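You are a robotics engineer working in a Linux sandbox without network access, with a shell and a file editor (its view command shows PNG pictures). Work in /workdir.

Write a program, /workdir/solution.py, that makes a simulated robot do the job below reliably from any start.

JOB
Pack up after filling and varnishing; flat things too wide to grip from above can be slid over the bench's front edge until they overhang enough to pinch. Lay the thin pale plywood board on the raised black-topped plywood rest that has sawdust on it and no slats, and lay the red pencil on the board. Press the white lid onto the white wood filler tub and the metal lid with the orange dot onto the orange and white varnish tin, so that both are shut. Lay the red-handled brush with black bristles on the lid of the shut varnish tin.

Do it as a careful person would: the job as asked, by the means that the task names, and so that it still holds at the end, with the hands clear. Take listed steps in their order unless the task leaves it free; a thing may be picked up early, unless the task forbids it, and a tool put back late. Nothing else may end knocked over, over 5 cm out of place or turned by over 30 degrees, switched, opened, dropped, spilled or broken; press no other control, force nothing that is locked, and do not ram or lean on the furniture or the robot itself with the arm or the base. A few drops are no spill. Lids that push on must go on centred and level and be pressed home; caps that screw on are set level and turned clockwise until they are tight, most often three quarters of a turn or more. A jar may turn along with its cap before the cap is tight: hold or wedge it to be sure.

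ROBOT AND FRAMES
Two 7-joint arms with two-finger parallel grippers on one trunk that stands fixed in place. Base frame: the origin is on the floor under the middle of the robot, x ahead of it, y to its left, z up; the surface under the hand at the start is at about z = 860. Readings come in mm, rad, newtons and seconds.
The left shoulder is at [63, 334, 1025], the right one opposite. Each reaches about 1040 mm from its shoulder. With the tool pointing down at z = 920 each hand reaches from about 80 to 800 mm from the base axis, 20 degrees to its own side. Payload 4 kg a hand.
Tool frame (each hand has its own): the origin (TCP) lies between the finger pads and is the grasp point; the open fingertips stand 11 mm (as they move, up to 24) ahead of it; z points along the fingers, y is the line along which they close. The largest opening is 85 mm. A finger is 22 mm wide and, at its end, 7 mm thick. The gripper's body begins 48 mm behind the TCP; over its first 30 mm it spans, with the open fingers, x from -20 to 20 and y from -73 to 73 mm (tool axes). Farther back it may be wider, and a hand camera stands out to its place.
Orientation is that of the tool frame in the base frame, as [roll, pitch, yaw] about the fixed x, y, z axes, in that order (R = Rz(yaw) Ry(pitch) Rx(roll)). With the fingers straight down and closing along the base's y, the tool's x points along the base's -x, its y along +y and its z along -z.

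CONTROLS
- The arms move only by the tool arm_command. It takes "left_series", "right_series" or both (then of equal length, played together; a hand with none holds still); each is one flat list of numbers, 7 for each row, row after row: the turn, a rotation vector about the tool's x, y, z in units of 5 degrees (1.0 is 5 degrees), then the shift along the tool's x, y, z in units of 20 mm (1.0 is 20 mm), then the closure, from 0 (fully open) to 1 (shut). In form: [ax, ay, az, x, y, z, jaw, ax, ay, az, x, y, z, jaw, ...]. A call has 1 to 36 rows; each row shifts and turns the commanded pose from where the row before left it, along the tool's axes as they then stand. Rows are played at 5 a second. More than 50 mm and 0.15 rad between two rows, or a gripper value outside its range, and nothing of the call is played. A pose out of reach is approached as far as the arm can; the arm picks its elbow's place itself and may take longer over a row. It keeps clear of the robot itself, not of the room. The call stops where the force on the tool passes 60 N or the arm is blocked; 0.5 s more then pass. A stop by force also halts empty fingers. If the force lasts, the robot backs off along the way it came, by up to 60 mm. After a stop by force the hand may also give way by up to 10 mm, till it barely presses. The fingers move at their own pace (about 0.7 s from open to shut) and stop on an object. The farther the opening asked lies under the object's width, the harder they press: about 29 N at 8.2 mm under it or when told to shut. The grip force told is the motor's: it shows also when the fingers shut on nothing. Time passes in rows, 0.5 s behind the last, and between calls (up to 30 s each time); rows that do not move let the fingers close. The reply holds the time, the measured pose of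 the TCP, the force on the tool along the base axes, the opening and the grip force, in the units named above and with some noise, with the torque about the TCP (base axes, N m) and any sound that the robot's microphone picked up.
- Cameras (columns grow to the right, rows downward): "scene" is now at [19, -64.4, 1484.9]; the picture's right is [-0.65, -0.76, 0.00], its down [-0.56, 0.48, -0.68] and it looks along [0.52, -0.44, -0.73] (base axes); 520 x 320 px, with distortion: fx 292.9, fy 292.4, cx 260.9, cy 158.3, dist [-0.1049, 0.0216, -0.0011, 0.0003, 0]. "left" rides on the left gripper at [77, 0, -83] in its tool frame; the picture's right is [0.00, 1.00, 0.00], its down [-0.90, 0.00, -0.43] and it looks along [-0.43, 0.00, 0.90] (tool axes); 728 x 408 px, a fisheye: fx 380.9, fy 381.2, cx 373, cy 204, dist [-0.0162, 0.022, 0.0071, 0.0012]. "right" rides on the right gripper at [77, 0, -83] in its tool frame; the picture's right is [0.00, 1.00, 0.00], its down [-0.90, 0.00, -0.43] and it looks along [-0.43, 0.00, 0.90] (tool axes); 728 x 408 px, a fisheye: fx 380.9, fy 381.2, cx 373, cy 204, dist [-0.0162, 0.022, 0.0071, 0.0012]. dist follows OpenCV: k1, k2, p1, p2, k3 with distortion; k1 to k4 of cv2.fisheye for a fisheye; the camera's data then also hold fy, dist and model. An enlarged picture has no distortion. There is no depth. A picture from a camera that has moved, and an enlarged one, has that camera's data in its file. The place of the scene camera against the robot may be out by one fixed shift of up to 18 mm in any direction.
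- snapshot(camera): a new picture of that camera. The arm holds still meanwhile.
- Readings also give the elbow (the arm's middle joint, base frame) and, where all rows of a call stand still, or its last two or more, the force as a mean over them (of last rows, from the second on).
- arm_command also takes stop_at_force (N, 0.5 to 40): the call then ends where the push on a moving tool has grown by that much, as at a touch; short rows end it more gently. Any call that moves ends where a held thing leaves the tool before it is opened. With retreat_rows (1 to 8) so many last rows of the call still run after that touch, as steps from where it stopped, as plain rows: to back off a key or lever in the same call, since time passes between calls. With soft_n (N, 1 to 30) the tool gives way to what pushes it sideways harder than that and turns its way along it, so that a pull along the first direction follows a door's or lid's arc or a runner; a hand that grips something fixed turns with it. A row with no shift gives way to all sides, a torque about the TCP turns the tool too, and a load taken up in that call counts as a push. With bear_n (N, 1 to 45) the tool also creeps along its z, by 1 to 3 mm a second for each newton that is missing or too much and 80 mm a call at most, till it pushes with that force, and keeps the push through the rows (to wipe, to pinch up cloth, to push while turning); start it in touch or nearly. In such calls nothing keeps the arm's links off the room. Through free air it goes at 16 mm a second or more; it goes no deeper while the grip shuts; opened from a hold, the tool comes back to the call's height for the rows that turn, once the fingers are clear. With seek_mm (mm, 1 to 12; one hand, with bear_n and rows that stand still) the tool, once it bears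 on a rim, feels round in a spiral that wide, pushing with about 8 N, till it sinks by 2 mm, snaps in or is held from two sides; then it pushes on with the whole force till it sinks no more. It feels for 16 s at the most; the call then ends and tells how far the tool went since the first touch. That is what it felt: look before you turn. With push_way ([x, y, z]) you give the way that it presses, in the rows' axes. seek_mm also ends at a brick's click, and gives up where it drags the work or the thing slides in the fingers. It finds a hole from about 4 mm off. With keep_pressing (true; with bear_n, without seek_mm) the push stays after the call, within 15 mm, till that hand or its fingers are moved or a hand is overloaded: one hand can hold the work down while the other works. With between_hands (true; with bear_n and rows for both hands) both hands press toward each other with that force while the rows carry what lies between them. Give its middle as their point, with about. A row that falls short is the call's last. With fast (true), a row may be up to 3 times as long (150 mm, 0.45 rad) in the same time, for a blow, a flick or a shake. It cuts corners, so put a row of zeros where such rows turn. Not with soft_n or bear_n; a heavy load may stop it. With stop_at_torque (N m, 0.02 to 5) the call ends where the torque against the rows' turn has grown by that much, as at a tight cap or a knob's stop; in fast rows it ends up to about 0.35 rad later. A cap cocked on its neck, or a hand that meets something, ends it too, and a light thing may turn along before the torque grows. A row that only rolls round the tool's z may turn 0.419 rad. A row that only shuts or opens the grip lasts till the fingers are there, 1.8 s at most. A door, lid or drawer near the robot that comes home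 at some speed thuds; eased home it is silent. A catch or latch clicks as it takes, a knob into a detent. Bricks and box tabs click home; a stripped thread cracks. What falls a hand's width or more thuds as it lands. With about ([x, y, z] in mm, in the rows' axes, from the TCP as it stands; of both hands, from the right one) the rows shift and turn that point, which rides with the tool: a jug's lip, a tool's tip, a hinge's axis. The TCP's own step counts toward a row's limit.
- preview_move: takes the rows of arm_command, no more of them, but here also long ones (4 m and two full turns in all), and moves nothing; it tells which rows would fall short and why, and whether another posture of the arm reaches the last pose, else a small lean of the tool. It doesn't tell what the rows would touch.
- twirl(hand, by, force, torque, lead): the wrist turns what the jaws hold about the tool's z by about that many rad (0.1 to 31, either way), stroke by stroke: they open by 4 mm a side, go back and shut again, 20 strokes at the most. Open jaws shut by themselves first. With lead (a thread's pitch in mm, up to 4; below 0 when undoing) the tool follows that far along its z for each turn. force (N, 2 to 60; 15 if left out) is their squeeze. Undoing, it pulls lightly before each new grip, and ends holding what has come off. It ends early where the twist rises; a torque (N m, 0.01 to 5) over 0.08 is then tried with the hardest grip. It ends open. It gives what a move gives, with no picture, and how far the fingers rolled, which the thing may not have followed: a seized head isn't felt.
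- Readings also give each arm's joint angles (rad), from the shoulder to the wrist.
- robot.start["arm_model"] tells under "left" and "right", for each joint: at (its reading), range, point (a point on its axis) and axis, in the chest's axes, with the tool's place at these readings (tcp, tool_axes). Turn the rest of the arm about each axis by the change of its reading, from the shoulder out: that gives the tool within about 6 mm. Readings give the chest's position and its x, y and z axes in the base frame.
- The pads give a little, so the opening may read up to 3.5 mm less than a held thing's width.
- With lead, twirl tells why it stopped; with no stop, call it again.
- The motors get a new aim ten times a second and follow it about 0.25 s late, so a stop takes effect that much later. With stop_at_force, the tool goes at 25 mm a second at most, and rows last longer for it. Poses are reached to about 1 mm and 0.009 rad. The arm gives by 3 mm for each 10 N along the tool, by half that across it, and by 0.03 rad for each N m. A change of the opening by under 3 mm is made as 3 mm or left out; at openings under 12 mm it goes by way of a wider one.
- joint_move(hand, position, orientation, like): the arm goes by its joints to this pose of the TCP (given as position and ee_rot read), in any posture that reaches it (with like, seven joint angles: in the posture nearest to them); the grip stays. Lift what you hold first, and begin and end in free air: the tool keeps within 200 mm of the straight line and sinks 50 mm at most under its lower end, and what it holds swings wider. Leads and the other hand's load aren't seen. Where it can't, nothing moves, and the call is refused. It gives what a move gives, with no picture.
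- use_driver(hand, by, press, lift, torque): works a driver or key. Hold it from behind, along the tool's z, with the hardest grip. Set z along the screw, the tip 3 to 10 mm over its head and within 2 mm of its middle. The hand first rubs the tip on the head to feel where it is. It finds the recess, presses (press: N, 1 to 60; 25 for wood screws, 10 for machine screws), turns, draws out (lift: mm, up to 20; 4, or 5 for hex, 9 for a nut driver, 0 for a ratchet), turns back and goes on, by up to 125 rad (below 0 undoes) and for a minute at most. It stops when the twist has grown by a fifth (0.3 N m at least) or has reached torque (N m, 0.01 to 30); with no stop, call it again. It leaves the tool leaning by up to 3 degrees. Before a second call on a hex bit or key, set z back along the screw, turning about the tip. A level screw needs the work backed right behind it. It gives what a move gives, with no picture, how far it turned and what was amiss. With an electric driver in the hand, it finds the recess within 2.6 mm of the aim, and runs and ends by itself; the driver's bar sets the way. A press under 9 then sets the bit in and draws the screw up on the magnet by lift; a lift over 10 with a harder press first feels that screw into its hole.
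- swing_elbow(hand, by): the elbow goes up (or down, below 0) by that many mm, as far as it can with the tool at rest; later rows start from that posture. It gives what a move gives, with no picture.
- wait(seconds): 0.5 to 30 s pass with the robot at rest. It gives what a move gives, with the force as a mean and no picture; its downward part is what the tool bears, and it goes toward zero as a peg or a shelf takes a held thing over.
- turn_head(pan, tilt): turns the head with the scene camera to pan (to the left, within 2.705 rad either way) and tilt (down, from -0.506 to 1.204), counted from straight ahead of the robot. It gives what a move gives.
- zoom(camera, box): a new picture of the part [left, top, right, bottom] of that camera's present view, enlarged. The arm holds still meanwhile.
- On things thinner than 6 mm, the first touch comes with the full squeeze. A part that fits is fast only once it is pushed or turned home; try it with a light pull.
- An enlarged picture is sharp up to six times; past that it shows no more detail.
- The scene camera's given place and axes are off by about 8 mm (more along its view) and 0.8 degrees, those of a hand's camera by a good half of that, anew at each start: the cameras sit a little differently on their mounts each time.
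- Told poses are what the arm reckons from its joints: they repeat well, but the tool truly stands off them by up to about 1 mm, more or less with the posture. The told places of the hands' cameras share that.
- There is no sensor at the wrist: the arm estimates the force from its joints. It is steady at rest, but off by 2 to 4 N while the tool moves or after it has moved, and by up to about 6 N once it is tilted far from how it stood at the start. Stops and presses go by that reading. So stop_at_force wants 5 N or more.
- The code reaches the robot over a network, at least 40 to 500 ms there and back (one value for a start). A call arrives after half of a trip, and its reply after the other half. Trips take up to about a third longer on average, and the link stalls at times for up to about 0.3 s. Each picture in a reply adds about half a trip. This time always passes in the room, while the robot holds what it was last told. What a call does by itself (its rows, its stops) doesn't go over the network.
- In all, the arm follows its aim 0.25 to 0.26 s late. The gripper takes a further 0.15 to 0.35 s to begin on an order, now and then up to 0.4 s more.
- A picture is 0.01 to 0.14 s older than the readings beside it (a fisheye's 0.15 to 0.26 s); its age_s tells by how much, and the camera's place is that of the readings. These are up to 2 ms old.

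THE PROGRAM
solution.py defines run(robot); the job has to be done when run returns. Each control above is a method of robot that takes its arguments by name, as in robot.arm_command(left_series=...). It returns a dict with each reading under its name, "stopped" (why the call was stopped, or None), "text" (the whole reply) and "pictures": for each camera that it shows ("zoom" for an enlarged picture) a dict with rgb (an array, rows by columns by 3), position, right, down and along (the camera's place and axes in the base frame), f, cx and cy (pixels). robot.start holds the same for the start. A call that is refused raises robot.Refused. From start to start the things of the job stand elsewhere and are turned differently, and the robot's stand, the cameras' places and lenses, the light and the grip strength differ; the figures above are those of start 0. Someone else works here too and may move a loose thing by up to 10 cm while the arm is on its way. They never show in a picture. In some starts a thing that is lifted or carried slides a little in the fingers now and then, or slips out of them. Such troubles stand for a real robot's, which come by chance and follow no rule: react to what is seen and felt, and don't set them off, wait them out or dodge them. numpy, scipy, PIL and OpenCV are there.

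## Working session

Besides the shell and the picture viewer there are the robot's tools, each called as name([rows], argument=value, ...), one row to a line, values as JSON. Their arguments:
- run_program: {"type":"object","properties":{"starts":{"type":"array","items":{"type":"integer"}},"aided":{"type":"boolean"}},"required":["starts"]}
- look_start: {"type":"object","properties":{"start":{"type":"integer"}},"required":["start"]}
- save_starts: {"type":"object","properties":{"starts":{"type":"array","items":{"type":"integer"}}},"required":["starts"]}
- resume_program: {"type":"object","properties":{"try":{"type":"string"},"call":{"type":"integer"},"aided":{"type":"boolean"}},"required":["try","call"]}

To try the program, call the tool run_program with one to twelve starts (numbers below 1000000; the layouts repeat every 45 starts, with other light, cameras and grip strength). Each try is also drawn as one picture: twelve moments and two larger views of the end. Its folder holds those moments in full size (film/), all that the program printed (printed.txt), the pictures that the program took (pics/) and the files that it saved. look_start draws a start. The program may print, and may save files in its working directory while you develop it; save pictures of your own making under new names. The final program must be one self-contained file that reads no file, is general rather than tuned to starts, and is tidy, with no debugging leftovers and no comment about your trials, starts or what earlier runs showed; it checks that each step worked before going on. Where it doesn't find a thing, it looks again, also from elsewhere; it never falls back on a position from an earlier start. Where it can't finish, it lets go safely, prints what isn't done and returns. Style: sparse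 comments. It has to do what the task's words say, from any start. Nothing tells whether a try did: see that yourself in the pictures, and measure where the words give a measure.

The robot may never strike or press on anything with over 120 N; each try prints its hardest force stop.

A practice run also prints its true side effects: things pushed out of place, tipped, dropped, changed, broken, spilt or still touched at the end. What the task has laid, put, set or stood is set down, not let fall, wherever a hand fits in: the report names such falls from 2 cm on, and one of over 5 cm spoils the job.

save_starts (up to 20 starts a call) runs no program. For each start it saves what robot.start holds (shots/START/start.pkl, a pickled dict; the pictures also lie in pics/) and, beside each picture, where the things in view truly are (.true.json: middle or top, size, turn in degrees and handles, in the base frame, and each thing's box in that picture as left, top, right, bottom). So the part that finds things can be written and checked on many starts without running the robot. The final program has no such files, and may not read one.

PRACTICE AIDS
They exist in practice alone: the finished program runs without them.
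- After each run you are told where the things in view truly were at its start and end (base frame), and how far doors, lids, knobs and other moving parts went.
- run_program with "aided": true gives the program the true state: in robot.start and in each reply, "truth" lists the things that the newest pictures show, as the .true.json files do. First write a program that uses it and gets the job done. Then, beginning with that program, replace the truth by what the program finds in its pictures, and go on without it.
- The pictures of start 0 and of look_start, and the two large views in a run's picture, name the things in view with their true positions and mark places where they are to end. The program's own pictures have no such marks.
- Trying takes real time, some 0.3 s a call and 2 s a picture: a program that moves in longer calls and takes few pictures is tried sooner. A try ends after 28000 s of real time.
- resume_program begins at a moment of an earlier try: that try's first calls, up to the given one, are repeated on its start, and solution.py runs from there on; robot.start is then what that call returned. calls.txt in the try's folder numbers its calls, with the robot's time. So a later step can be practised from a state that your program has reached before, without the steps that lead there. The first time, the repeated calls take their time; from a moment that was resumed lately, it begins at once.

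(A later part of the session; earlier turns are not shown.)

```bash
cd /workdir && cat src/f_job.py
```

```text
# How far the middle stays behind the bench's edge for the pinch, and how deep the fingers take the thing.
PINCH = {'board': (83., 28.), 'white lid': (14., 14.), 'metal lid': (17., 15.)}
# Where along a slim thing the fingers may take it, how wide it is there, and the cost of that hold.
HOLDS = {'pencil': ((0, 8, 0.), (20, 8, 0.2), (-20, 8, 0.2), (45, 8, 0.5), (-45, 8, 0.5)),
         'brush': ((27, 39, 0.), (-34, 18, 0.2), (-60, 23, 0.4))}
# How far a centred lid sinks over its pot's rim.
SKIRT = {'white lid': 5., 'metal lid': 0.}


def lowest_tip(rot, opening):
    """From the TCP to the middle of the fingertips' lowest edge."""
    side = 0. if abs(rot[2, 0]) < 0.05 else -11. * np.sign(rot[2, 0])
    return rot @ [side, 0., tip_length(opening)]


def drawn_back(pose, by):
    return shifted(pose, by * unit(EZ - pose[1][:, 2]))


def way_out(pose):
    return [shifted(pose, -40 * pose[1][:, 2]), shifted(pose, 60 * EZ - 45 * pose[1][:, 2])]


def stances(shoulder, xy, leans):
    """Ways to put the fingertips on a place from above: the lean, the turn from the arm's line, the tool's axes."""
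    radial = bearing(xy - shoulder[:2])
    for turn in np.radians(np.arange(-150, 181, 30)):
        yield 0., abs(turn), downward(radial + np.pi + turn)
    for turn, lean in itertools.product(np.radians(np.arange(-100, 101, 25)), leans):
        yield lean, abs(turn), downward(radial + np.pi + turn, -lean)


def hand_cost(poses, opening, solids, least=4., easy=25.):
    return float(tightness(sweep_gap(poses, hand_balls(opening), solids), least, easy))


def add_hand_cost(option):
    yield option.extended(hand_cost(option.poses, option.opening, option.near), [])


def lies_on(thing, support, within):
    return abs(thing.base - support.top) < 20 and norm(thing.xy - support.xy) < within


class Job(Lookout):
    """The steps of the job."""

    def __init__(self, robot):
        super().__init__(robot)
        self.carrying = None

    def give_up(self, retreat, trouble):
        self.rig.move(self.hand, [retreat], 15.)
        raise trouble

    def in_the_way(self, way):
        """What a thing would meet when it is slid through these places."""
        points = np.vstack([a.outline() + (b.outline() - a.outline()) * t
                            for a, b in zip(way, way[1:]) for t in np.linspace(0.1, 1, 10)])
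        near = [s for s in self.solids(way[0].kind, bench=False) if s.top > way[0].base + 1 and s.base < way[0].top]
        return [s for s in near if s.flat_distance(points).min() < min(7, s.flat_distance(way[0].outline()).min() - 3)]

    def drags(self, way):
        thing = way[0]
        opening = {'board': 50., 'brush': 13., 'pencil': 0.5}.get(thing.kind, 30.)
        others = [s for s in self.solids(thing.kind) if s.top > thing.top]
        offsets = {'brush': np.outer([15, -55, 65], thing.axis), 'board': np.outer([0, 110, -110], thing.axis)}
        for hand, offset in itertools.product(HANDS, offsets.get(thing.kind, [(thing.long == 0) * 10 * self.edge.inward])):
            for lean, turn, rot in stances(self.rig.chain[hand].shoulder, thing.xy + offset, (0.3, 0.55, 0.8, 1.05)):
                on = (at(thing.xy + offset, thing.top) - lowest_tip(rot, opening), rot)
                slide = [carried(on, thing, place) for place in way]
                poses = [shifted(on, 70 * EZ)] + slide + [shifted(slide[-1], 70 * EZ)]
                cost = 0.8 * lean + 0.02 * turn + norm(offset) / 100 + 0.2 * (hand != self.hand)
                yield Option(cost, hand, poses, opening, add_hand_cost, near=others)

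    def drag(self, way):
        """Presses the fingertips on a thing and slides it through these places."""
        thing, plan = way[0], self.begin(self.drags(way))
        rig, hand, hover, on = self.rig, plan.hand, *plan.poses[:2]
        rig.move(hand, [shifted(on, 16 * EZ)], 20.)
        if self.has_moved(thing):
            self.give_up(hover, Moved(thing.kind))
        if not rig.touch(hand, -26 * EZ) or not -6 < rig.pose(hand)[0][2] - on[0][2] < 12:
            self.give_up(hover, Trouble(f'the fingers did not come down on the {thing.kind}'))
        if self.has_moved(thing):
            self.give_up(hover, Moved(thing.kind))
        slide = [rig.aim[hand]] * 3 + [(at(p, rig.aim[hand][0][2]), rot) for p, rot in plan.poses[2:-1]]
        # Both the arm and the thing lag a little behind the aim.
        last = slide[-1][0] - slide[-2][0]
        slide[-1] = shifted(slide[-1], unit(last) * (3.5 + min(0.06 * norm(last), 3.5)))
        stopped = rig.play(hand, slide, 6., 0.05, bear_n=9., push_way=(-EZ @ on[1]).tolist())
        self.expect(way[-1])
        rig.move(hand, [shifted(rig.aim[hand], 70 * EZ)], 20.)
        if stopped:
            raise Trouble(stopped)

    def free_places(self, thing, keep_clear=()):
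        """Places on the bench with room round them, and their costs."""
        u, v = np.meshgrid(np.arange(self.span[0] + 100, self.span[1] - 80, 25.), np.arange(80, 400, 25.))
        others = self.solids(thing.kind, bench=False) + list(keep_clear)
        places = []
        for xy in self.edge.xy(u.ravel(), v.ravel()):
            for turn in np.radians([0, 45, -45, 90, -90]) if thing.long else [0]:
                place = thing.moved(xy, thing.yaw + turn, BENCH_Z)
                rim = place.outline()
                room = min([s.flat_distance(rim).min() - 45 * (s.top > BENCH_Z + 30) for s in others] + [self.edge.v(rim).min()])
                if room > 18:
                    places.append((norm(xy - thing.xy) / 400 + 0.15 * abs(turn) + max(50 - room, 0) / 100, place))
        places.sort(key=lambda entry: entry[0])
        spread = []
        for cost, place in places:
            if len(spread) < 12 and all(norm(place.xy - p.xy) > 70 or abs(place.yaw - p.yaw) > 1 for _, p in spread):
                spread.append((cost, place))
        return spread

    def relocate(self, thing, places):
        """Lifts, or else slides, a thing to one of these places on the bench."""
        if thing.kind in HOLDS:
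            try:
                return self.pick_and_lay(thing, places)
            except OutOfReach:
                pass
        for _, place in places:
            along = thing.moved(thing.xy + thing.axis * ((place.xy - thing.xy) @ thing.axis))
            for way in ([thing, place], [thing, along, place]):
                if not self.in_the_way(way) and self.rig.best(self.drags(way), self.solids()):
                    return self.drag(way)
        raise OutOfReach(f'there is no way to move the {thing.kind}')

    def grasps(self, thing, goals):
        """Options to take a slim thing from above; fingers that come askew turn it straight as they close."""
        others = [s for s in self.solids(thing.kind) if s.top > thing.base + 1]
        for (along, width, cost), skew, flip, lean in itertools.product(HOLDS[thing.kind], (0, 0.3, -0.3), (0, np.pi),
                                                                        (0, -0.3, 0.3, -0.55, 0.55, -0.8)):
            spot, yaw, opening = thing.xy + along * thing.axis, thing.yaw + skew, width + 21 + 25 * abs(skew)
            rot = downward(yaw + flip, lean)
            take = (at(spot, thing.base + 1.5) - lowest_tip(rot, opening), rot)
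            for hand in HANDS:
                yield Option(cost + 0.5 * abs(lean) + 2 * abs(skew) + 0.1 * (hand != self.hand), hand, [drawn_back(take, 75), take], opening,
                             self.add_places, thing=thing.moved(spot - along * heading(yaw), yaw), goals=goals, width=width, near=others)

    def add_places(self, option):
        room = hand_cost(option.poses, option.opening, option.near, 3., 20.)
        for cost, goal in option.goals:
            if self.rig.in_range(option.hand, carried(option.poses[1], option.thing, goal)):
                yield option.extended(room + cost, [], self.add_carry, goal=goal)

    def add_carry(self, option):
        """Lifts straight up or, at the end of the arm's reach, already a share of the way toward the goal."""
        thing, take = option.thing, option.poses[1]
        lay, load = carried(take, thing, option.goal), np.vstack([load_balls(thing, take), hand_balls(option.width)])
        end, across = [lay, drawn_back(lay, 60)], dense([take, lay])
        cost = hand_cost(end, option.opening, [s for s in option.near if s.top > option.goal.base + 1])
        heights = (max(take[0][2], lay[0][2]) + 35, take[0][2] - thing.base + REST_Z + 55)
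        for share, height in itertools.product((0, 0.2, 0.4), heights):
            way = [(at(p, height), rot) for p, rot in (across[int(share * len(across))], lay)]
            if self.rig.in_range(option.hand, way[0], 12.) and sweep_gap(way, load, option.near) > 18:
                if share == 0 or sweep_gap([shifted(take, 15 * EZ), way[0]], load, option.near) > 8:
                    yield option.extended(cost + share / 2, way + end)
                    return

    def close_on(self, plan, least, most):
        if not least < self.rig.grip(plan.hand, 0.) < most:
            self.rig.grip(plan.hand, plan.opening)
            self.give_up(plan.poses[0], Trouble(f'the {plan.thing.kind} is not between the fingers'))
        self.carrying = plan
        self.expect(plan.thing)

    def take_aim(self, plan, over, lay, support):
        """Brings the load over its goal, allowing for a slide in the fingers and for a support that was moved."""
        rig, goal = self.rig, plan.goal
        planned, now = goal.moved(base=goal.base + over[0][2] - lay[0][2]), support
        self.expect(planned)
        cameras = plan.hand, self.onlooker(planned) if goal.kind in PINCH else 'scene'
        held = self.whereabouts(planned, 30. + goal.long / 4, 5. + goal.wide / 6, cameras, 0.6) or planned
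        self.expect(held)
        if isinstance(support, Thing):
            now = self.whereabouts(support, 16., 5., cameras) or self.whereabouts(support, 120., 5., cameras, 0.6)
            self.expect(now or support)
        rig.park(HANDS[plan.hand == 'left'], self.solids())
        if support and not now:
            raise Moved(support.kind)
        if held is not planned or now is not support:
            goals = [(0., goal.moved(goal.xy + (now.xy - support.xy if support else 0)))]
            if goal.kind in PINCH:
                goals = [(cost + abs(place.yaw - held.yaw), place) for cost, place in self.settings(held, over, now, 2.)]
            others = self.solids(goal.kind, bench=False) + rig.body
            for _, goal in sorted(goals, key=lambda entry: entry[0]):
                lay = carried(over, held, goal)
                way = [over, (at(lay[0], over[0][2]), lay[1]), lay]
                room = min(sweep_gap(way, hand_balls(rig.width(plan.hand)), [s for s in others if s.flat_distance(goal.xy) > 0]),
                           sweep_gap(way[:2], load_balls(held, over), others))
                if room > 4 and rig.reaches(plan.hand, way[1:]):
                    over = way[1]
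                    break
            else:
                raise Trouble(f'the {goal.kind} cannot be set down as it is held')
        rig.move(plan.hand, [over], 15., 0.06, exact=True)
        return lay, goal

    def release(self, opening, place):
        self.rig.grip(self.hand, opening)
        self.carrying = None
        self.expect(place)

    def set_down(self, lay):
        """Lowers the held thing until it lies; one that hangs askew is levelled by a little more push."""
        rig, hand = self.rig, self.hand
        for _ in range(3):
            if not rig.touch(hand, lay[0] - 8 * EZ - rig.aim[hand][0]):
                raise Trouble('there is nothing under the held thing')
            if rig.pose(hand)[0][2] < lay[0][2] + 6:
                return
        if rig.pose(hand)[0][2] > lay[0][2] + 18:
            raise Trouble('the held thing is caught on something')

    def pick_and_lay(self, thing, goals, support=None):
        """Takes a slim thing from above and lays it at one of the goals, given with their costs."""
        plan = self.begin(self.grasps(thing, goals))
        rig, hand = self.rig, plan.hand
        hover, take, lifted, over, lay, _ = plan.poses
        rig.move(hand, [shifted(take, 0.3 * (hover[0] - take[0]))], 20., exact=True)
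        if self.has_moved(thing):
            self.give_up(hover, Moved(thing.kind))
        if rig.play(hand, [shifted(take, 3 * EZ)], 4., stop_at_force=7.):
            self.give_up(hover, Trouble(f'the fingers did not get round the {thing.kind}'))
        rig.touch(hand, -7 * EZ)
        rig.move(hand, [(rig.pose(hand)[0] + (tip_length(plan.width) - tip_length(plan.opening) + 1) * EZ, take[1])])
        if self.has_moved(thing):
            self.give_up(hover, Moved(thing.kind))
        self.close_on(plan, plan.width - 6, plan.width + 5)
        rig.move(hand, [shifted(take, 15 * EZ)], 5.)
        rig.move(hand, [lifted, over], 25., 0.08)
        lay, goal = self.take_aim(plan, over, lay, support)
        self.set_down(lay)
        self.release(rig.width(hand) + 16, goal)
        rig.move(hand, [drawn_back(rig.aim[hand], 60)], 12.)

    def bring(self, thing, goals_for, support):
        """Lays a slim thing on the support, by way of a handier place on the bench if it has to be."""
        try:
            self.pick_and_lay(thing, goals_for(thing), support)
        except OutOfReach:
            onward = [(cost, place, self.rig.best(self.grasps(place, goals_for(place)), self.solids(thing.kind)))
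                      for cost, place in self.free_places(thing)]
            self.relocate(thing, [(cost + plan.cost, place) for cost, place, plan in onward if plan])
            thing = self.find(thing.kind)
            self.pick_and_lay(thing, goals_for(thing), support)

    def pinches(self, thing):
        """Poses that take an overhanging thing between level fingers, with their costs."""
        depth = PINCH[thing.kind][1]
        for turn, side in itertools.product(np.radians(np.arange(-70, 71, 10)), (1, -1)):
            if thing.long:
                toward = thing.axis * np.sign(thing.axis @ self.edge.inward)
                tips = [(abs(off) / 200, thing.xy - (thing.long - depth) * toward + off * perp(toward)) for off in (0, 20, -20, 42, -42)]
            else:
                tips = [(0., thing.xy - (thing.radius - depth) * heading(self.edge.yaw + 0.4 * turn))]
            rot = level(self.edge.yaw + turn, side)
            for cost, tip in tips:
                yield cost + 0.35 * turn ** 2, (at(tip, thing.middle[2]) - tip_length(0) * rot[:, 2], rot)

    def settings(self, thing, take, support, gap=5.):
        """Places on the support from which the lower finger stays clear of it, with their costs."""
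        finger = np.array([[x, 0, tip_length(0) - z] for x in np.linspace(-11, 11, 7) for z in (0, 15, 30)])
        nearer, backs = self.edge.right * np.sign(self.edge.u(thing.xy) - self.edge.u(support.xy)), np.arange(0, 130, 0.5)
        for turn, short in itertools.product(np.radians(np.arange(-90, 91, 15)), (0, 55, 110) if thing.long else [0]):
< truncated lines 270-287 >
...s(thing, take)
        for cost, (u, v, turn, z) in sorted((np.hypot(m[0], m[1]) / 600 + 0.2 * abs(m[2]) - m[3] / 5000, m) for m in moves):
            place = thing.moved(thing.xy + u * self.edge.right + v * self.edge.inward, thing.yaw + turn)
            poses = [shifted(take, 22 * EZ)] + [carried(take, thing, place.moved(base=b)) for b in (thing.base + z, REST_Z + 65)]
            if not all(self.rig.in_range(hand, pose, 20.) for pose in poses[1:]) or sweep_gap(poses[1:], load, solids) < 8:
                continue
            if sweep_gap(poses[:2], load, solids) > min(8, sweep_gap(poses[:1], load, solids) - 3):
                cost += hand_cost(poses, 8., solids)
                if np.isfinite(cost):
                    found += 1
                    yield cost, poses
            if found == 3:
                return

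    def transfers(self, thing, support, extra=0., **details):
        """Options to pinch an overhanging thing and set it on the support."""
        for (cost, take), hand in itertools.product(self.pinches(thing), HANDS):
            yield Option(extra + cost, hand, [shifted(take, -45 * take[1][:, 2]), take], 36., self.add_room,
                         thing=thing, support=support, **details)

    def add_room(self, option):
        front, body = option.poses, hand_balls(36.)
        cost = 0.3 * hand_cost(front, 10., [self.bench], 2., 8.) + hand_cost(front, 36., self.solids(option.thing.kind, bench=False) + self.rig.body)
        behind = sweep_gap(front, body[body[:, 2] < -70], [option.thing, self.bench])
        yield option.extended(cost + float(tightness(behind, 5, 20)), [], self.add_lifts)

    def add_lifts(self, option):
        for cost, poses in self.lifts(option.hand, option.thing, option.poses[1], self.solids(option.thing.kind) + self.rig.body):
            yield option.extended(cost, poses, self.add_goals)

    def add_goals(self, option):
        for cost, goal in self.settings(option.thing, option.poses[1], option.support):
            lay = carried(option.poses[1], option.thing, goal)
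            if self.rig.in_range(option.hand, lay):
                yield option.extended(cost, [], self.add_setting, goal=goal)

    def add_setting(self, option):
        thing, take, raised = option.thing, option.poses[1], option.poses[-1]
        lay, others = carried(take, thing, option.goal), self.solids(thing.kind, bench=False) + self.rig.body
        end = [lay] + way_out(lay)
        cost = hand_cost([shifted(lay, 65 * EZ)] + end, 40., [s for s in others if s is not option.support], 5.)
        for height in (65., 100., 135.) if np.isfinite(cost) else ():
            way = [(at(raised[0], lay[0][2] + height), raised[1]), shifted(lay, height * EZ)]
            gaps = sweep_gap(way, hand_balls(8.), others), sweep_gap(way + [shifted(lay, 20 * EZ)], load_balls(thing, take), others)
            if min(gaps) > 14:
                yield option.extended(cost + height / 1000, way + end, None if thing.long else self.add_centring)
                return

    def add_centring(self, option):
        """Favours a setting from which the same hand goes straight on to centre the lid."""
        for cost, poses in self.crook_pushes(option.goal, option.support, 6.):
            yield option.extended(cost, poses)
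        yield option.extended(1., [], self.add_other_hand)

    def add_other_hand(self, option):
        pushes = self.crook_pushes(option.goal, option.support, 6.)
        plan = self.rig.best([Option(cost, hand, poses, 50.) for cost, poses in pushes for hand in HANDS], self.solids())
        yield option.extended(plan.cost if plan else np.inf, [])

    def slide_to_edge(self, thing, support):
        """Brings a flat thing to where it overhangs and an arm can pinch it, or first clears its way."""
        edge, options = self.edge, []
        u, v = edge.u(thing.xy), edge.v(thing.xy)
        straight = thing.yaw - wrap(2 * (thing.yaw - edge.yaw)) / 2 if thing.long else thing.yaw
        for shift in (0, 15, 45, -45, 90, -90, 140, -140):
            end = thing.moved(edge.xy(u + shift, PINCH[thing.kind][0]), straight)
            ways = [[thing, end]] + [[thing, end.moved(edge.xy(*via)), end] for via in ((u + shift, v), (u, PINCH[thing.kind][0] + 25))]
            blocked, way = min(((self.in_the_way(way), way) for way in ways), key=lambda entry: len(entry[0]))
            if all(isinstance(s, Thing) and s.top < BENCH_Z + 30 for s in blocked):
                options += self.transfers(end, support, abs(shift) / 200 + 1.5 * len(blocked), way=way, blocked=blocked)
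        plan = self.rig.best(options, self.solids(thing.kind))
        if not plan:
            raise OutOfReach(f'no arm can take the {thing.kind} from the edge')
        way = plan.way
        if plan.blocked:
            lane = [a.moved(a.xy + (b.xy - a.xy) * t) for a, b in zip(way, way[1:]) for t in np.linspace(0, 1, 5)]
            blocker = self.find(plan.blocked[0].kind)
            self.relocate(blocker, self.free_places(blocker, lane))
        else:
            self.drag(way)

    def reach_overhang(self, thing, support):
        """Slides a flat thing until it overhangs enough, and brings a hand in front of it."""
        for _ in range(7):
            askew = abs(wrap(2 * (thing.yaw - self.edge.yaw))) / 2 if thing.long else 0
            if self.edge.v(thing.xy) < PINCH[thing.kind][0] + (8 if thing.long else 4) and askew < 0.2:
                try:
                    return self.begin(self.transfers(thing, support))
                except OutOfReach:
                    thing = self.find(thing.kind)
            self.slide_to_edge(thing, support)
            thing = self.find(thing.kind)
        raise Trouble(f'the {thing.kind} does not come to the edge')

    def pinch_and_set(self, thing, support):
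        plan = self.reach_overhang(thing, support)
        rig, hand = self.rig, plan.hand
        rig.move(hand, plan.poses[:1], exact=True)
        if rig.play(hand, plan.poses[1:2], 5., stop_at_force=8.):
            self.give_up(plan.poses[0], Trouble(f'the fingers did not get round the {thing.kind}'))
        self.close_on(plan, max(0.8, thing.height - 4), thing.height + 3)
        rig.move(hand, plan.poses[2:7], 25., 0.08)
        lay, goal = self.take_aim(plan, *plan.poses[6:8], support)
        rig.touch(hand, lay[0] + (-1 if thing.long else 0.5) * EZ - rig.aim[hand][0], 6.)
        if rig.pose(hand)[0][2] > lay[0][2] + 12:
            raise Trouble(f'the {thing.kind} is caught on something')
        rig.grip(hand, thing.height + 9)
        self.release(44. if thing.kind == 'white lid' else 30., goal)
        rig.move(hand, way_out(lay)[:1], 8.)
        rig.move(hand, way_out(lay)[1:])

    def crook_pushes(self, lid, pot, overshoot):
        offset, opening = norm(pot.xy - lid.xy), lid.radius
        nest, tip = np.sqrt(lid.radius ** 2 - (opening / 2) ** 2), tip_length(opening)
        for turn in np.radians(np.arange(-176, 180, 11 if offset > 8 else 22)):
            # Friction lets the crook make up for only a small part of an offset to the side.
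            left_over = offset * np.interp(abs(turn), [0.32, 1.3], [0, 1])
            if left_over > 3:
                continue
            yaw = bearing(pot.xy - lid.xy) + turn
            ahead = at(heading(yaw), 0.)
            holds = [(pitch, downward(yaw + np.pi, pitch - np.pi / 2), [4., 0., tip]) for pitch in (0., 0.28)]
            holds += [(0.2, downward(yaw + np.pi * (side > 0)), [11. * side, 0., tip - 14]) for side in (1, -1)]
            for cost, rot, at_rim in holds:
                home = (at(pot.xy, pot.top) - rot @ at_rim, rot)
                first, last = shifted(home, -(nest + offset + 16) * ahead), shifted(home, (overshoot - nest) * ahead)
                off = shifted(last, -14 * ahead)
                poses = [shifted(first, 55 * EZ), first, last, off, shifted(off, 55 * EZ)]
                cost += abs(np.sin(turn)) * offset / 20 + left_over / 4
                yield cost + hand_cost(poses[:3], opening, self.solids(lid.kind, pot.kind)), poses

    def centre_lid(self, lid, pot, overshoot):
        """Pushes the lid over the pot's mouth in the crook of the two fingers, which ends at the pot's wall."""
        plan = self.begin(Option(cost + 0.8 * (hand != self.hand), hand, poses, lid.radius)
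                          for cost, poses in self.crook_pushes(lid, pot, overshoot) for hand in HANDS)
        rig, hand = self.rig, plan.hand
        hover, first, last, off, above = plan.poses
        if self.has_moved(lid, 10.):
            raise Moved(lid.kind)
        rig.move(hand, [shifted(first, 30 * EZ)], exact=True)
        if rig.play(hand, [first], 5., stop_at_force=7.) or self.has_moved(lid, 10.):
            self.give_up(hover, Moved(lid.kind))
        rig.play(hand, [last], 2.5, stop_at_force=10.)
        self.expect(lid.moved(pot.xy, base=pot.top - SKIRT[lid.kind]))
        rig.move(hand, [off], 3.)
        rig.move(hand, [above])

    def press_lid(self, lid, pot):
        """Presses on the lid's middle and listens for it to snap home."""
        options = []
        for hand in HANDS:
            for lean, turn, rot in stances(self.rig.chain[hand].shoulder, lid.xy, (0.5, 0.9, 1.25)):
                on = (at(lid.xy, pot.top) - lowest_tip(rot, 20.), rot)
                poses = [shifted(on, 60 * EZ), shifted(on, -8 * EZ)]
                cost = 0.3 * np.sin(2 * lean) + 0.02 * turn + 0.8 * (hand != self.hand)
                options.append(Option(cost, hand, poses, 20., add_hand_cost, near=self.solids(lid.kind, pot.kind)))
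        plan = self.begin(options)
        rig, hand, hover = self.rig, plan.hand, plan.poses[0]
        rig.move(hand, [shifted(hover, -40 * EZ)], exact=True)
        if self.has_moved(lid, 8.):
            self.give_up(hover, Moved(lid.kind))
        if rig.touch(hand, -26 * EZ):
            rig.play(hand, [shifted(rig.aim[hand], -14 * EZ)], 0.4, stop_at_force=30.)
            rig.play(hand, [], still=8, bear_n=28., push_way=(-EZ @ hover[1]).tolist())
        try:
            rig.move(hand, [hover], 15.)
        finally:
            if 'snap' in rig.heard or 'click' in rig.heard:
                self.snapped.add(pot.kind)

    def lay_board(self):
        board = self.find('board')
        if board.base < REST_Z - 20:
            self.pinch_and_set(board, self.rest)
            board = self.find('board')
        if lies_on(board, self.rest, 250) and not lies_on(board, self.rest, 15):
            self.drag([board, board.moved(self.rest.xy)])

    def lay_pencil(self):
        def goals_for(pencil):
            board = self.things['board']
            first = wrap(2 * (board.yaw - pencil.yaw)) / 2
            turns = [(abs(skew), first + half + skew) for half in (0, np.pi, -np.pi) for skew in (0, 0.25, -0.25, 0.5, -0.5)]
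            return [(0.6 * skew + 0.05 * abs(turn), pencil.moved(board.xy, pencil.yaw + turn, board.top))
                    for skew, turn in turns if abs(turn) < 3]

        self.bring(self.find('pencil'), goals_for, self.things['board'])

    def shut(self, kind):
        self.snapped.discard(kind)
        lid, pot, overshoot = self.find(LID_OF[kind]), self.find(kind), 6.
        self.rig.heard = ''
        if not lies_on(lid, pot, pot.radius + 10):
            self.pinch_and_set(lid, pot)
            lid, pot, overshoot = self.things[lid.kind], self.things[kind], 3.5
        try:
            self.centre_lid(lid, pot, overshoot)
        except OutOfReach:
            self.drag([lid, lid.moved(pot.xy)])
        self.press_lid(self.things[lid.kind], pot)

    def lay_brush(self):
        def goals_for(brush):
            lid = self.things['metal lid']
            return [(0.05 * abs(turn), brush.moved(lid.xy - 6 * heading(brush.yaw + turn), brush.yaw + turn, lid.top))
                    for turn in np.radians(np.arange(-170, 171, 20))]

        self.bring(self.find('brush'), goals_for, self.things['metal lid'])

    def is_on(self, kind, support, within):
        return kind not in self.unsure and support is not None and lies_on(self.things[kind], support, within)

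    def missing(self):
        """The steps that are not done, in their order."""
        board, pencil, tub, tin, lid = map(self.things.get, ('board', 'pencil', 'tub', 'tin', 'metal lid'))
        steps = [('lay the board on the rest', self.lay_board, self.is_on('board', self.rest, 25)),
                 ('lay the pencil on the board', self.lay_pencil,
                  self.is_on('pencil', board, 60) and board.flat_distance(pencil.outline()).max() < 0),
                 ('shut the filler tub', lambda: self.shut('tub'), 'tub' in self.snapped and self.is_on('white lid', tub, 8)),
                 ('shut the varnish tin', lambda: self.shut('tin'), 'tin' in self.snapped and self.is_on('metal lid', tin, 8)),
                 ('lay the brush on the tin', self.lay_brush, self.is_on('brush', lid, 25))]
        return [(name, step) for name, step, done in steps if not done]

    def let_go(self):
        """Feels back along the way it came with what is still held, and puts that down where it was taken."""
        rig, hand, plan, self.carrying = self.rig, self.hand, self.carrying, None
        if plan and rig.width(hand) > 0.8:
            take = plan.poses[1]
            way = dense([shifted(take, 20 * EZ)] + plan.poses[2:7 if plan.thing.kind in PINCH else 4])
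            for rise in (0, 30, 60):
                here = int(np.argmin([norm(p - rig.pose(hand)[0]) for p, _ in way]))
                back = [(at(rig.aim[hand][0], way[here][0][2]), rig.aim[hand][1])] + way[here::-1]
                if not rig.play(hand, [shifted(pose, rise * EZ) for pose in back], stop_at_force=10.):
                    break
            rig.touch(hand, (take[0][2] - rig.aim[hand][0][2]) * EZ, 7.)
            rig.grip(hand, plan.opening)
            rig.play(hand, [shifted(rig.aim[hand], plan.poses[0][0] - take[0])], 10.)
        elif plan or rig.reading['stopped']:
            rig.grip(hand, max(rig.opening[hand], 20.))

    def work(self):
        """Looks at how things stand and does the first step that is missing, until none is."""
        tries, problem = collections.Counter(), Trouble('it did not come out right')
        while max(tries.values(), default=0) < 8:
            name = 'look'
            try:
                self.refresh()
                if not self.missing():
                    return
                name, step = self.missing()[0]
                step()
            except Trouble as trouble:
                problem = trouble
                self.let_go()
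            tries[name] += 1 + 2 * (name == 'look')
        raise problem


def run(robot):
    job = Job(robot)
    try:
        job.survey()
        job.work()
    except Trouble as problem:
        print(f'Not done: {", ".join(name for name, _ in job.missing())} ({problem}).')
    with contextlib.suppress(Trouble):
        job.clear_hands()
```

```bash
cd /workdir && sed -n 266,290p src/f_job.py; cat src/c_rig.py
```

```text
        """Places on the support from which the lower finger stays clear of it, with their costs."""
        finger = np.array([[x, 0, tip_length(0) - z] for x in np.linspace(-11, 11, 7) for z in (0, 15, 30)])
        nearer, backs = self.edge.right * np.sign(self.edge.u(thing.xy) - self.edge.u(support.xy)), np.arange(0, 130, 0.5)
        for turn, short in itertools.product(np.radians(np.arange(-90, 91, 15)), (0, 55, 110) if thing.long else [0]):
            goal = thing.moved(support.xy + short * nearer, thing.yaw + turn, support.top)
            p, rot = carried(take, thing, goal)
            points = (p + finger @ rot.T)[:, :2]
            out = unit(points[9] - goal.xy)
            clear = support.flat_distance(points + backs[:, None, None] * out).min(1) > gap + 9 * (thing.long > 0)
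            goal = goal.moved(goal.xy + backs[clear.argmax()] * out)
            if thing.long and (support.flat_distance(goal.xy) > -50 or self.in_the_way([goal, goal.moved(support.xy)])):
                continue
            if clear.any() and support.flat_distance(goal.xy) < -5:
                yield 0.1 * abs(turn) + norm(goal.xy - support.xy) / 400, goal

    def lifts(self, hand, thing, take, solids):
        """A few clear ways, with their costs, to raise a pinched thing above the rests and pots."""
        if thing.long:
            moves = itertools.product((30, -30, 60, -60, 100, -100), (0, 40, 80, -60, -100), (0, 0.35, -0.35, 0.6, -0.6), [25])
        else:
            moves = itertools.product((0, 70, -70), (60, 130), (0, 0.4, -0.4), (90, 40))
        found, load = 0, load_balls(thing, take)
        for cost, (u, v, turn, z) in sorted((np.hypot(m[0], m[1]) / 600 + 0.2 * abs(m[2]) - m[3] / 5000, m) for m in moves):
            place = thing.moved(thing.xy + u * self.edge.right + v * self.edge.inward, thing.yaw + turn)
            poses = [shifted(take, 22 * EZ)] + [carried(take, thing, place.moved(base=b)) for b in (thing.base + z, REST_Z + 65)]


class Option:
    """One way to make a move: a cost, a hand, the poses that it passes and its first opening.

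    An option that is not complete yet has a function, more, that gives its continuations.
    """

    def __init__(self, cost, hand, poses, opening, more=None, **details):
        self.cost, self.hand, self.poses, self.opening, self.more = cost, hand, poses, opening, more
        self.rated, self.strain = 0, 0.
        self.__dict__.update(details)

    def extended(self, cost, poses, more=None, **details):
        longer = copy.copy(self)
        longer.__dict__.update(details, cost=self.cost + cost, poses=self.poses + poses, more=more)
        return longer


def tightness(gap, least, easy):
    """A cost that is 0 from easy up, 1 at least and endless below it."""
    return np.where(gap < least, np.inf, np.clip((easy - gap) / (easy - least), 0, 1) ** 2)


class Rig:
    """Moves the arms, with a model of them to choose postures and clear ways."""

    MAST, HEAD, PLATE_Z, CEILING = np.array([-50., 0.]), np.array([-20., 0., 1520.]), 740., 1850.

    def __init__(self, robot):
        self.robot, self.reading = robot, robot.start
        self.chain = {hand: Chain(robot.start, hand) for hand in HANDS}
        self.aim = {hand: self.pose(hand) for hand in HANDS}
        self.opening = dict.fromkeys(HANDS, 85.)
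        self.parking = {hand: self.joints(hand) for hand in HANDS}
        self.random = np.random.default_rng(0)
        self.heard = ''
        octagon = heading(np.arange(8) * np.pi / 4)
        self.body = [Block(chain.shoulder[:2] + 66 * octagon, chain.shoulder[2] + 220) for chain in self.chain.values()]
        self.body.append(Block(self.MAST + 45 * octagon, self.CEILING))

    def pose(self, hand):
        return (np.array(self.reading[hand + '_position'], float),
                Rotation.from_euler('xyz', self.reading[hand + '_ee_rot']).as_matrix())

    def joints(self, hand):
        return np.array(self.reading[hand + '_joint angles'], float)

    def width(self, hand):
        return self.reading[hand + '_gripper_width']

    def force(self, hand):
        return np.array(self.reading[hand + '_contact_force'], float)

    def note(self, reply):
        self.reading = reply
        self.heard += str(reply.get('heard', ''))

    def rows(self, hand, poses, step, turn):
        path = dense([self.aim[hand]] + poses, step, turn)
        closure = 1 - self.opening[hand] / 85
        return [[*np.degrees(Rotation.from_matrix(a[1].T @ b[1]).as_rotvec()) / 5, *(b[0] - a[0]) @ a[1] / 20, closure]
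                for a, b in zip(path, path[1:])]

    def play(self, hand, poses, step=35., turn=0.11, still=0, **options):
        """Sends the rows for these poses and tells why they were stopped, if they were."""
        rows = self.rows(hand, poses, step, turn) + [[0.] * 6 + [1 - self.opening[hand] / 85]] * still
        for first in range(0, len(rows), 36):
            series = [float(x) for row in rows[first:first + 36] for x in row]
            self.note(self.robot.arm_command(**{hand + '_series': series}, **options))
            stopped = self.reading['stopped'] or ('out of reach' if 'out of reach' in self.reading['text'] else None)
            if stopped:
                self.aim[hand] = self.pose(hand)
                return stopped
        if 'bear_n' in options:
            self.aim[hand] = shifted(self.pose(hand), -np.interp(options['bear_n'], [10, 30], [3, 38]) * EZ)
        elif poses:
            self.aim[hand] = poses[-1]
        return None

    def move(self, hand, poses, step=35., turn=0.11, exact=False, slack=40.):
        """A move through free air; what the arm misses of it is made up."""
        stopped = self.play(hand, poses, step, turn)
        if stopped and 'left the tool' in stopped:
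            if self.opening[hand] == 0:
                raise Slipped('it slipped out of the fingers')
            stopped = self.play(hand, poses[-1:], step, turn)
        if stopped:
            raise Trouble(stopped)
        (p, rot), (aim, aim_rot) = self.pose(hand), self.aim[hand]
        miss, swing = p - aim, Rotation.from_matrix(aim_rot.T @ rot).as_rotvec()
        self.aim[hand] = (aim + miss * (1 if norm(miss) > 1.6 else 0.4),
                          aim_rot @ spin(unit(swing), norm(swing) * (1 if norm(swing) > 0.015 else 0.4)))
        if norm(miss) > (12 if norm(self.force(hand)) > 10 else slack):
            raise Trouble('the hand did not arrive')
        if norm(miss) > (1.6 if exact else 12):
            self.move(hand, poses[-1:], slack=12.)

    def touch(self, hand, by, force=5.):
        """Creeps until the tool meets something and tells whether it did."""
        stopped = self.play(hand, [shifted(self.aim[hand], by)], max(1., norm(by) / 35), stop_at_force=force)
        if stopped and 'left the tool' in stopped and self.opening[hand] == 0:
            raise Slipped('it slipped out of the fingers')
        return bool(stopped) and 'force' in stopped

    def grip(self, hand, opening):
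        if opening != self.opening[hand]:
            self.opening[hand] = opening
            self.play(hand, [], still=3)
        return self.width(hand)

    def reaches(self, hand, poses):
        series = [float(x) for row in self.rows(hand, poses, 400., 0.3)[:36] for x in row]
        return not series or 'every row is in reach' in self.robot.preview_move(**{hand + '_series': series})['text']

    def arm_balls(self, hand, q):
        points, _, tcp, tool = self.chain[hand].forward(q)
        spans = ((points[:, 1], points[:, 3], np.linspace(0.25, 1, 6), 52), (points[:, 3], points[:, 5], np.linspace(0.2, 1, 5), 47),
                 (points[:, 5], tcp, np.array([0.2, 0.4]), 41))
        centres = np.concatenate([a[:, None] + (b - a)[:, None] * t[:, None] for a, b, t, _ in spans], 1)
        return centres, np.concatenate([np.full(len(t), r) for _, _, t, r in spans]), tcp, tool

    def shape(self, hand):
        """Balls that cover an arm and its hand as they stand."""
        centres, radii, _, _ = self.arm_balls(hand, self.joints(hand))
        (p, rot), balls, post = self.pose(hand), hand_balls(self.width(hand)), self.chain[hand].shoulder - np.outer([0, 70, 140, 210], EZ)
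        return np.vstack([post, centres[0], p + balls[:, :3] @ rot.T]), np.concatenate([[65] * 4, radii + 12, balls[:, 3] * 1.15 + 3.5])

    def clearance(self, hand, q, solids, other_q, opening=None):
        """For each posture, the gap between the arm (with the hand, given its opening) and all else."""
        other = HANDS[hand == 'left']
        points, radii, tcp, tool = self.arm_balls(hand, q)
        upper_arm = points[:, :6]
        if opening is not None:
            balls = hand_balls(opening)
            points = np.concatenate([points, tcp[:, None] + balls[:, :3] @ tool.transpose(0, 2, 1)], 1)
            radii = np.concatenate([radii, balls[:, 3]])
        gap = np.minimum.reduce([distance(points, solids), norm(points[..., :2] - self.MAST) - 28,
                                 norm(points - self.HEAD) - 115, points[..., 2] - self.PLATE_Z, self.CEILING - points[..., 2]])
        for name in HANDS:
            shoulder = self.chain[name].shoulder
            post = np.hypot(norm(points[..., :2] - shoulder[:2]), np.maximum(points[..., 2] - shoulder[2], 0)) - 58
            first = 6 if name == hand else 0
            gap[:, first:] = np.minimum(gap, post - 15 * (name != hand))[:, first:]
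        gap[:, 11:] = np.minimum(gap[:, 11:], norm(points[:, 11:, None] - upper_arm[:, None, ::2]).min(2) - 58)
        others, sizes, other_tcp, other_tool = self.arm_balls(other, other_q)
        others = np.vstack([others[0], other_tcp - 70 * other_tool[:, :, 2]])
        apart = np.sqrt(np.maximum((points ** 2).sum(2)[..., None] - 2 * points @ others.T + (others ** 2).sum(1), 0))
        return (np.minimum(gap, (apart - np.append(sizes, 105) - 15).min(2)) - radii).min(1)

    def in_range(self, hand, pose, spare=0.):
        chain = self.chain[hand]
        wrist = pose[0] - chain.hand * pose[1][:, 2]
        return 238 + spare < norm(wrist - chain.shoulder) < chain.upper + chain.fore - 4 - spare / 2 and norm(wrist[:2] - self.MAST) > 86 + spare

    def rate(self, option, solids):
        """Follows an option's poses from every starting posture, and adds what the best costs in joint range and room."""
        hand, chain, poses = option.hand, self.chain[option.hand], option.poses[max(option.rated - 1, 0):]
        if not all(self.in_range(hand, pose) for pose in poses):
            return False
        if option.rated:
            first, q, strain = option.tracks
        else:
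            first = q = chain.postures(*poses[0])
            strain = np.zeros(len(q))
        for p, rot in dense(poses):
            if len(q) == 0:
                break
            before = q
            for _ in range(2):
                q = chain.approach(q, p, rot)[0]
            gap = self.clearance(hand, q, solids, self.parking[HANDS[hand == 'left']])
            strain = np.maximum(strain, tightness(chain.margin(q), 0.04, 0.3) + tightness(gap, 12, 40)
                                + tightness(-np.abs(q - before).max(1), -0.7, -0.3))
            first, q, strain = (x[np.isfinite(strain)] for x in (first, q, strain))
        if len(q):
            total = strain + 0.1 * np.abs(first - self.joints(hand)).max(1)
            option.tracks, option.rated, option.posture = (first, q, strain), len(option.poses), first[total.argmin()]
            option.cost, option.strain = option.cost - option.strain + total.min(), total.min()
        return len(q) > 0

    def choose(self, options, solids):
        """The complete options that an arm can follow, cheapest first, each with its starting posture."""
        queue, order = [], itertools.count()
        while True:
            for option in options:
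                if np.isfinite(option.cost):
                    heapq.heappush(queue, (option.cost, next(order), option))
            if not queue:
                return
            option, options = heapq.heappop(queue)[2], []
            if option.rated < len(option.poses):
                options = [option] * self.rate(option, solids)
            elif option.more:
                options = option.more(option)
            else:
                yield option

    def best(self, options, solids):
        return next(self.choose(options, solids), None)

    def route(self, hand, goal, solids, room, direct):
        """Postures that lead to the goal with straight, clear moves of the joints (two random trees that meet)."""
        chain, start = self.chain[hand], self.joints(hand)
        other_q, opening = self.joints(HANDS[hand == 'left']), self.width(hand)
        ends = self.clearance(hand, np.array([start, goal]), solids, other_q, opening)

        def advance(a, b):
            q = np.linspace(a, b, int(np.abs(b - a).max() / 0.05) + 2)
            wanted = np.minimum(ends[0] - 4 + room * np.abs(q - start).max(1), ends[1] - 4 + room * np.abs(q - goal).max(1))
            clear = self.clearance(hand, q, solids, other_q, opening) >= np.minimum(wanted, room)
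            return b if clear.all() else q[max(clear.argmin() - 2, 0)]

        def grow(tree, toward):
            way = min(tree, key=lambda way: norm(way[-1] - toward))
            q = advance(way[-1], toward)
            if norm(q - way[-1]) > 0.05:
                tree.append(way + [q])
            return way + [q]

        if direct and advance(start, goal) is goal:
            return [goal]
        trees, low = ([[start]], [[goal]]), chain.low + [0.15, 0.15, 0.15, 0.55, 0.15, 0.15, 0.15]
        for k in range(1200):
            via = start + (goal - start) * self.random.random() + self.random.normal(0, min(0.2 + k / 100, 1.2), 7)
            one = grow(trees[k % 2], np.clip(via, low, chain.high - 0.15))
            two = grow(trees[1 - k % 2], one[-1])
            if two[-1] is one[-1]:
                way, short = (one + two[-2::-1])[::1 - 2 * (k % 2)], []
                while len(way) > 1:
                    way = way[next((i for i in range(len(way) - 1, 1, -1) if (direct or short) and advance(way[0], way[i]) is way[i]), 1):]
                    short.append(way[0])
                return short
        return []

    def hop(self, hand, q):
        """One move by the joints; tells whether the arm took the posture that was asked."""
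        _, _, tcp, tool = self.chain[hand].forward(q)
        with warnings.catch_warnings():
            warnings.simplefilter('ignore')
            angles = Rotation.from_matrix(tool[0]).as_euler('xyz')
        try:
            self.note(self.robot.joint_move(hand=hand, position=tcp[0].tolist(), orientation=angles.tolist(), like=q.tolist()))
        except self.robot.Refused:
            return False
        self.aim[hand] = self.pose(hand)
        if self.reading['stopped']:
            raise Trouble(self.reading['stopped'])
        return np.abs(self.joints(hand) - q).max() < 0.35

    def travel(self, hand, goal, solids):
        """Takes the empty hand to a posture, in hops short enough to keep to the checked way."""
        for stride, room in ((1., 35.), (0.6, 22.), (0.5, 35.), (0.4, 18.)):
            way = [self.joints(hand)] + self.route(hand, goal, solids, room, direct=stride > 0.5)
            longest = stride * np.array([0.8, 0.6, 0.8, 0.8, 1., 1., 3.])
            hops = [q for a, b in zip(way, way[1:]) for q in np.linspace(a, b, int((np.abs(b - a) / longest).max()) + 2)[1:]]
            if hops and all(self.hop(hand, q) for q in hops):
                return
        raise OutOfReach(f'no clear way for the {hand} arm')

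    def park(self, hand, solids):
        if np.abs(self.joints(hand) - self.parking[hand])[:6].max() > 0.3:
            self.travel(hand, np.append(self.parking[hand][:6], np.clip(self.joints(hand)[6], -2.6, 2.6)), solids)

    def begin(self, options, solids):
        """Brings a hand to the first pose of the best option that the arm confirms it can follow."""
        for option in itertools.islice(self.choose(options, solids), 6):
            self.park(HANDS[option.hand == 'left'], solids)
            try:
                self.travel(option.hand, option.posture, solids)
            except OutOfReach:
                continue
            if self.reaches(option.hand, option.poses):
                self.grip(option.hand, option.opening)
                return option
        raise OutOfReach('no arm reaches there')
```

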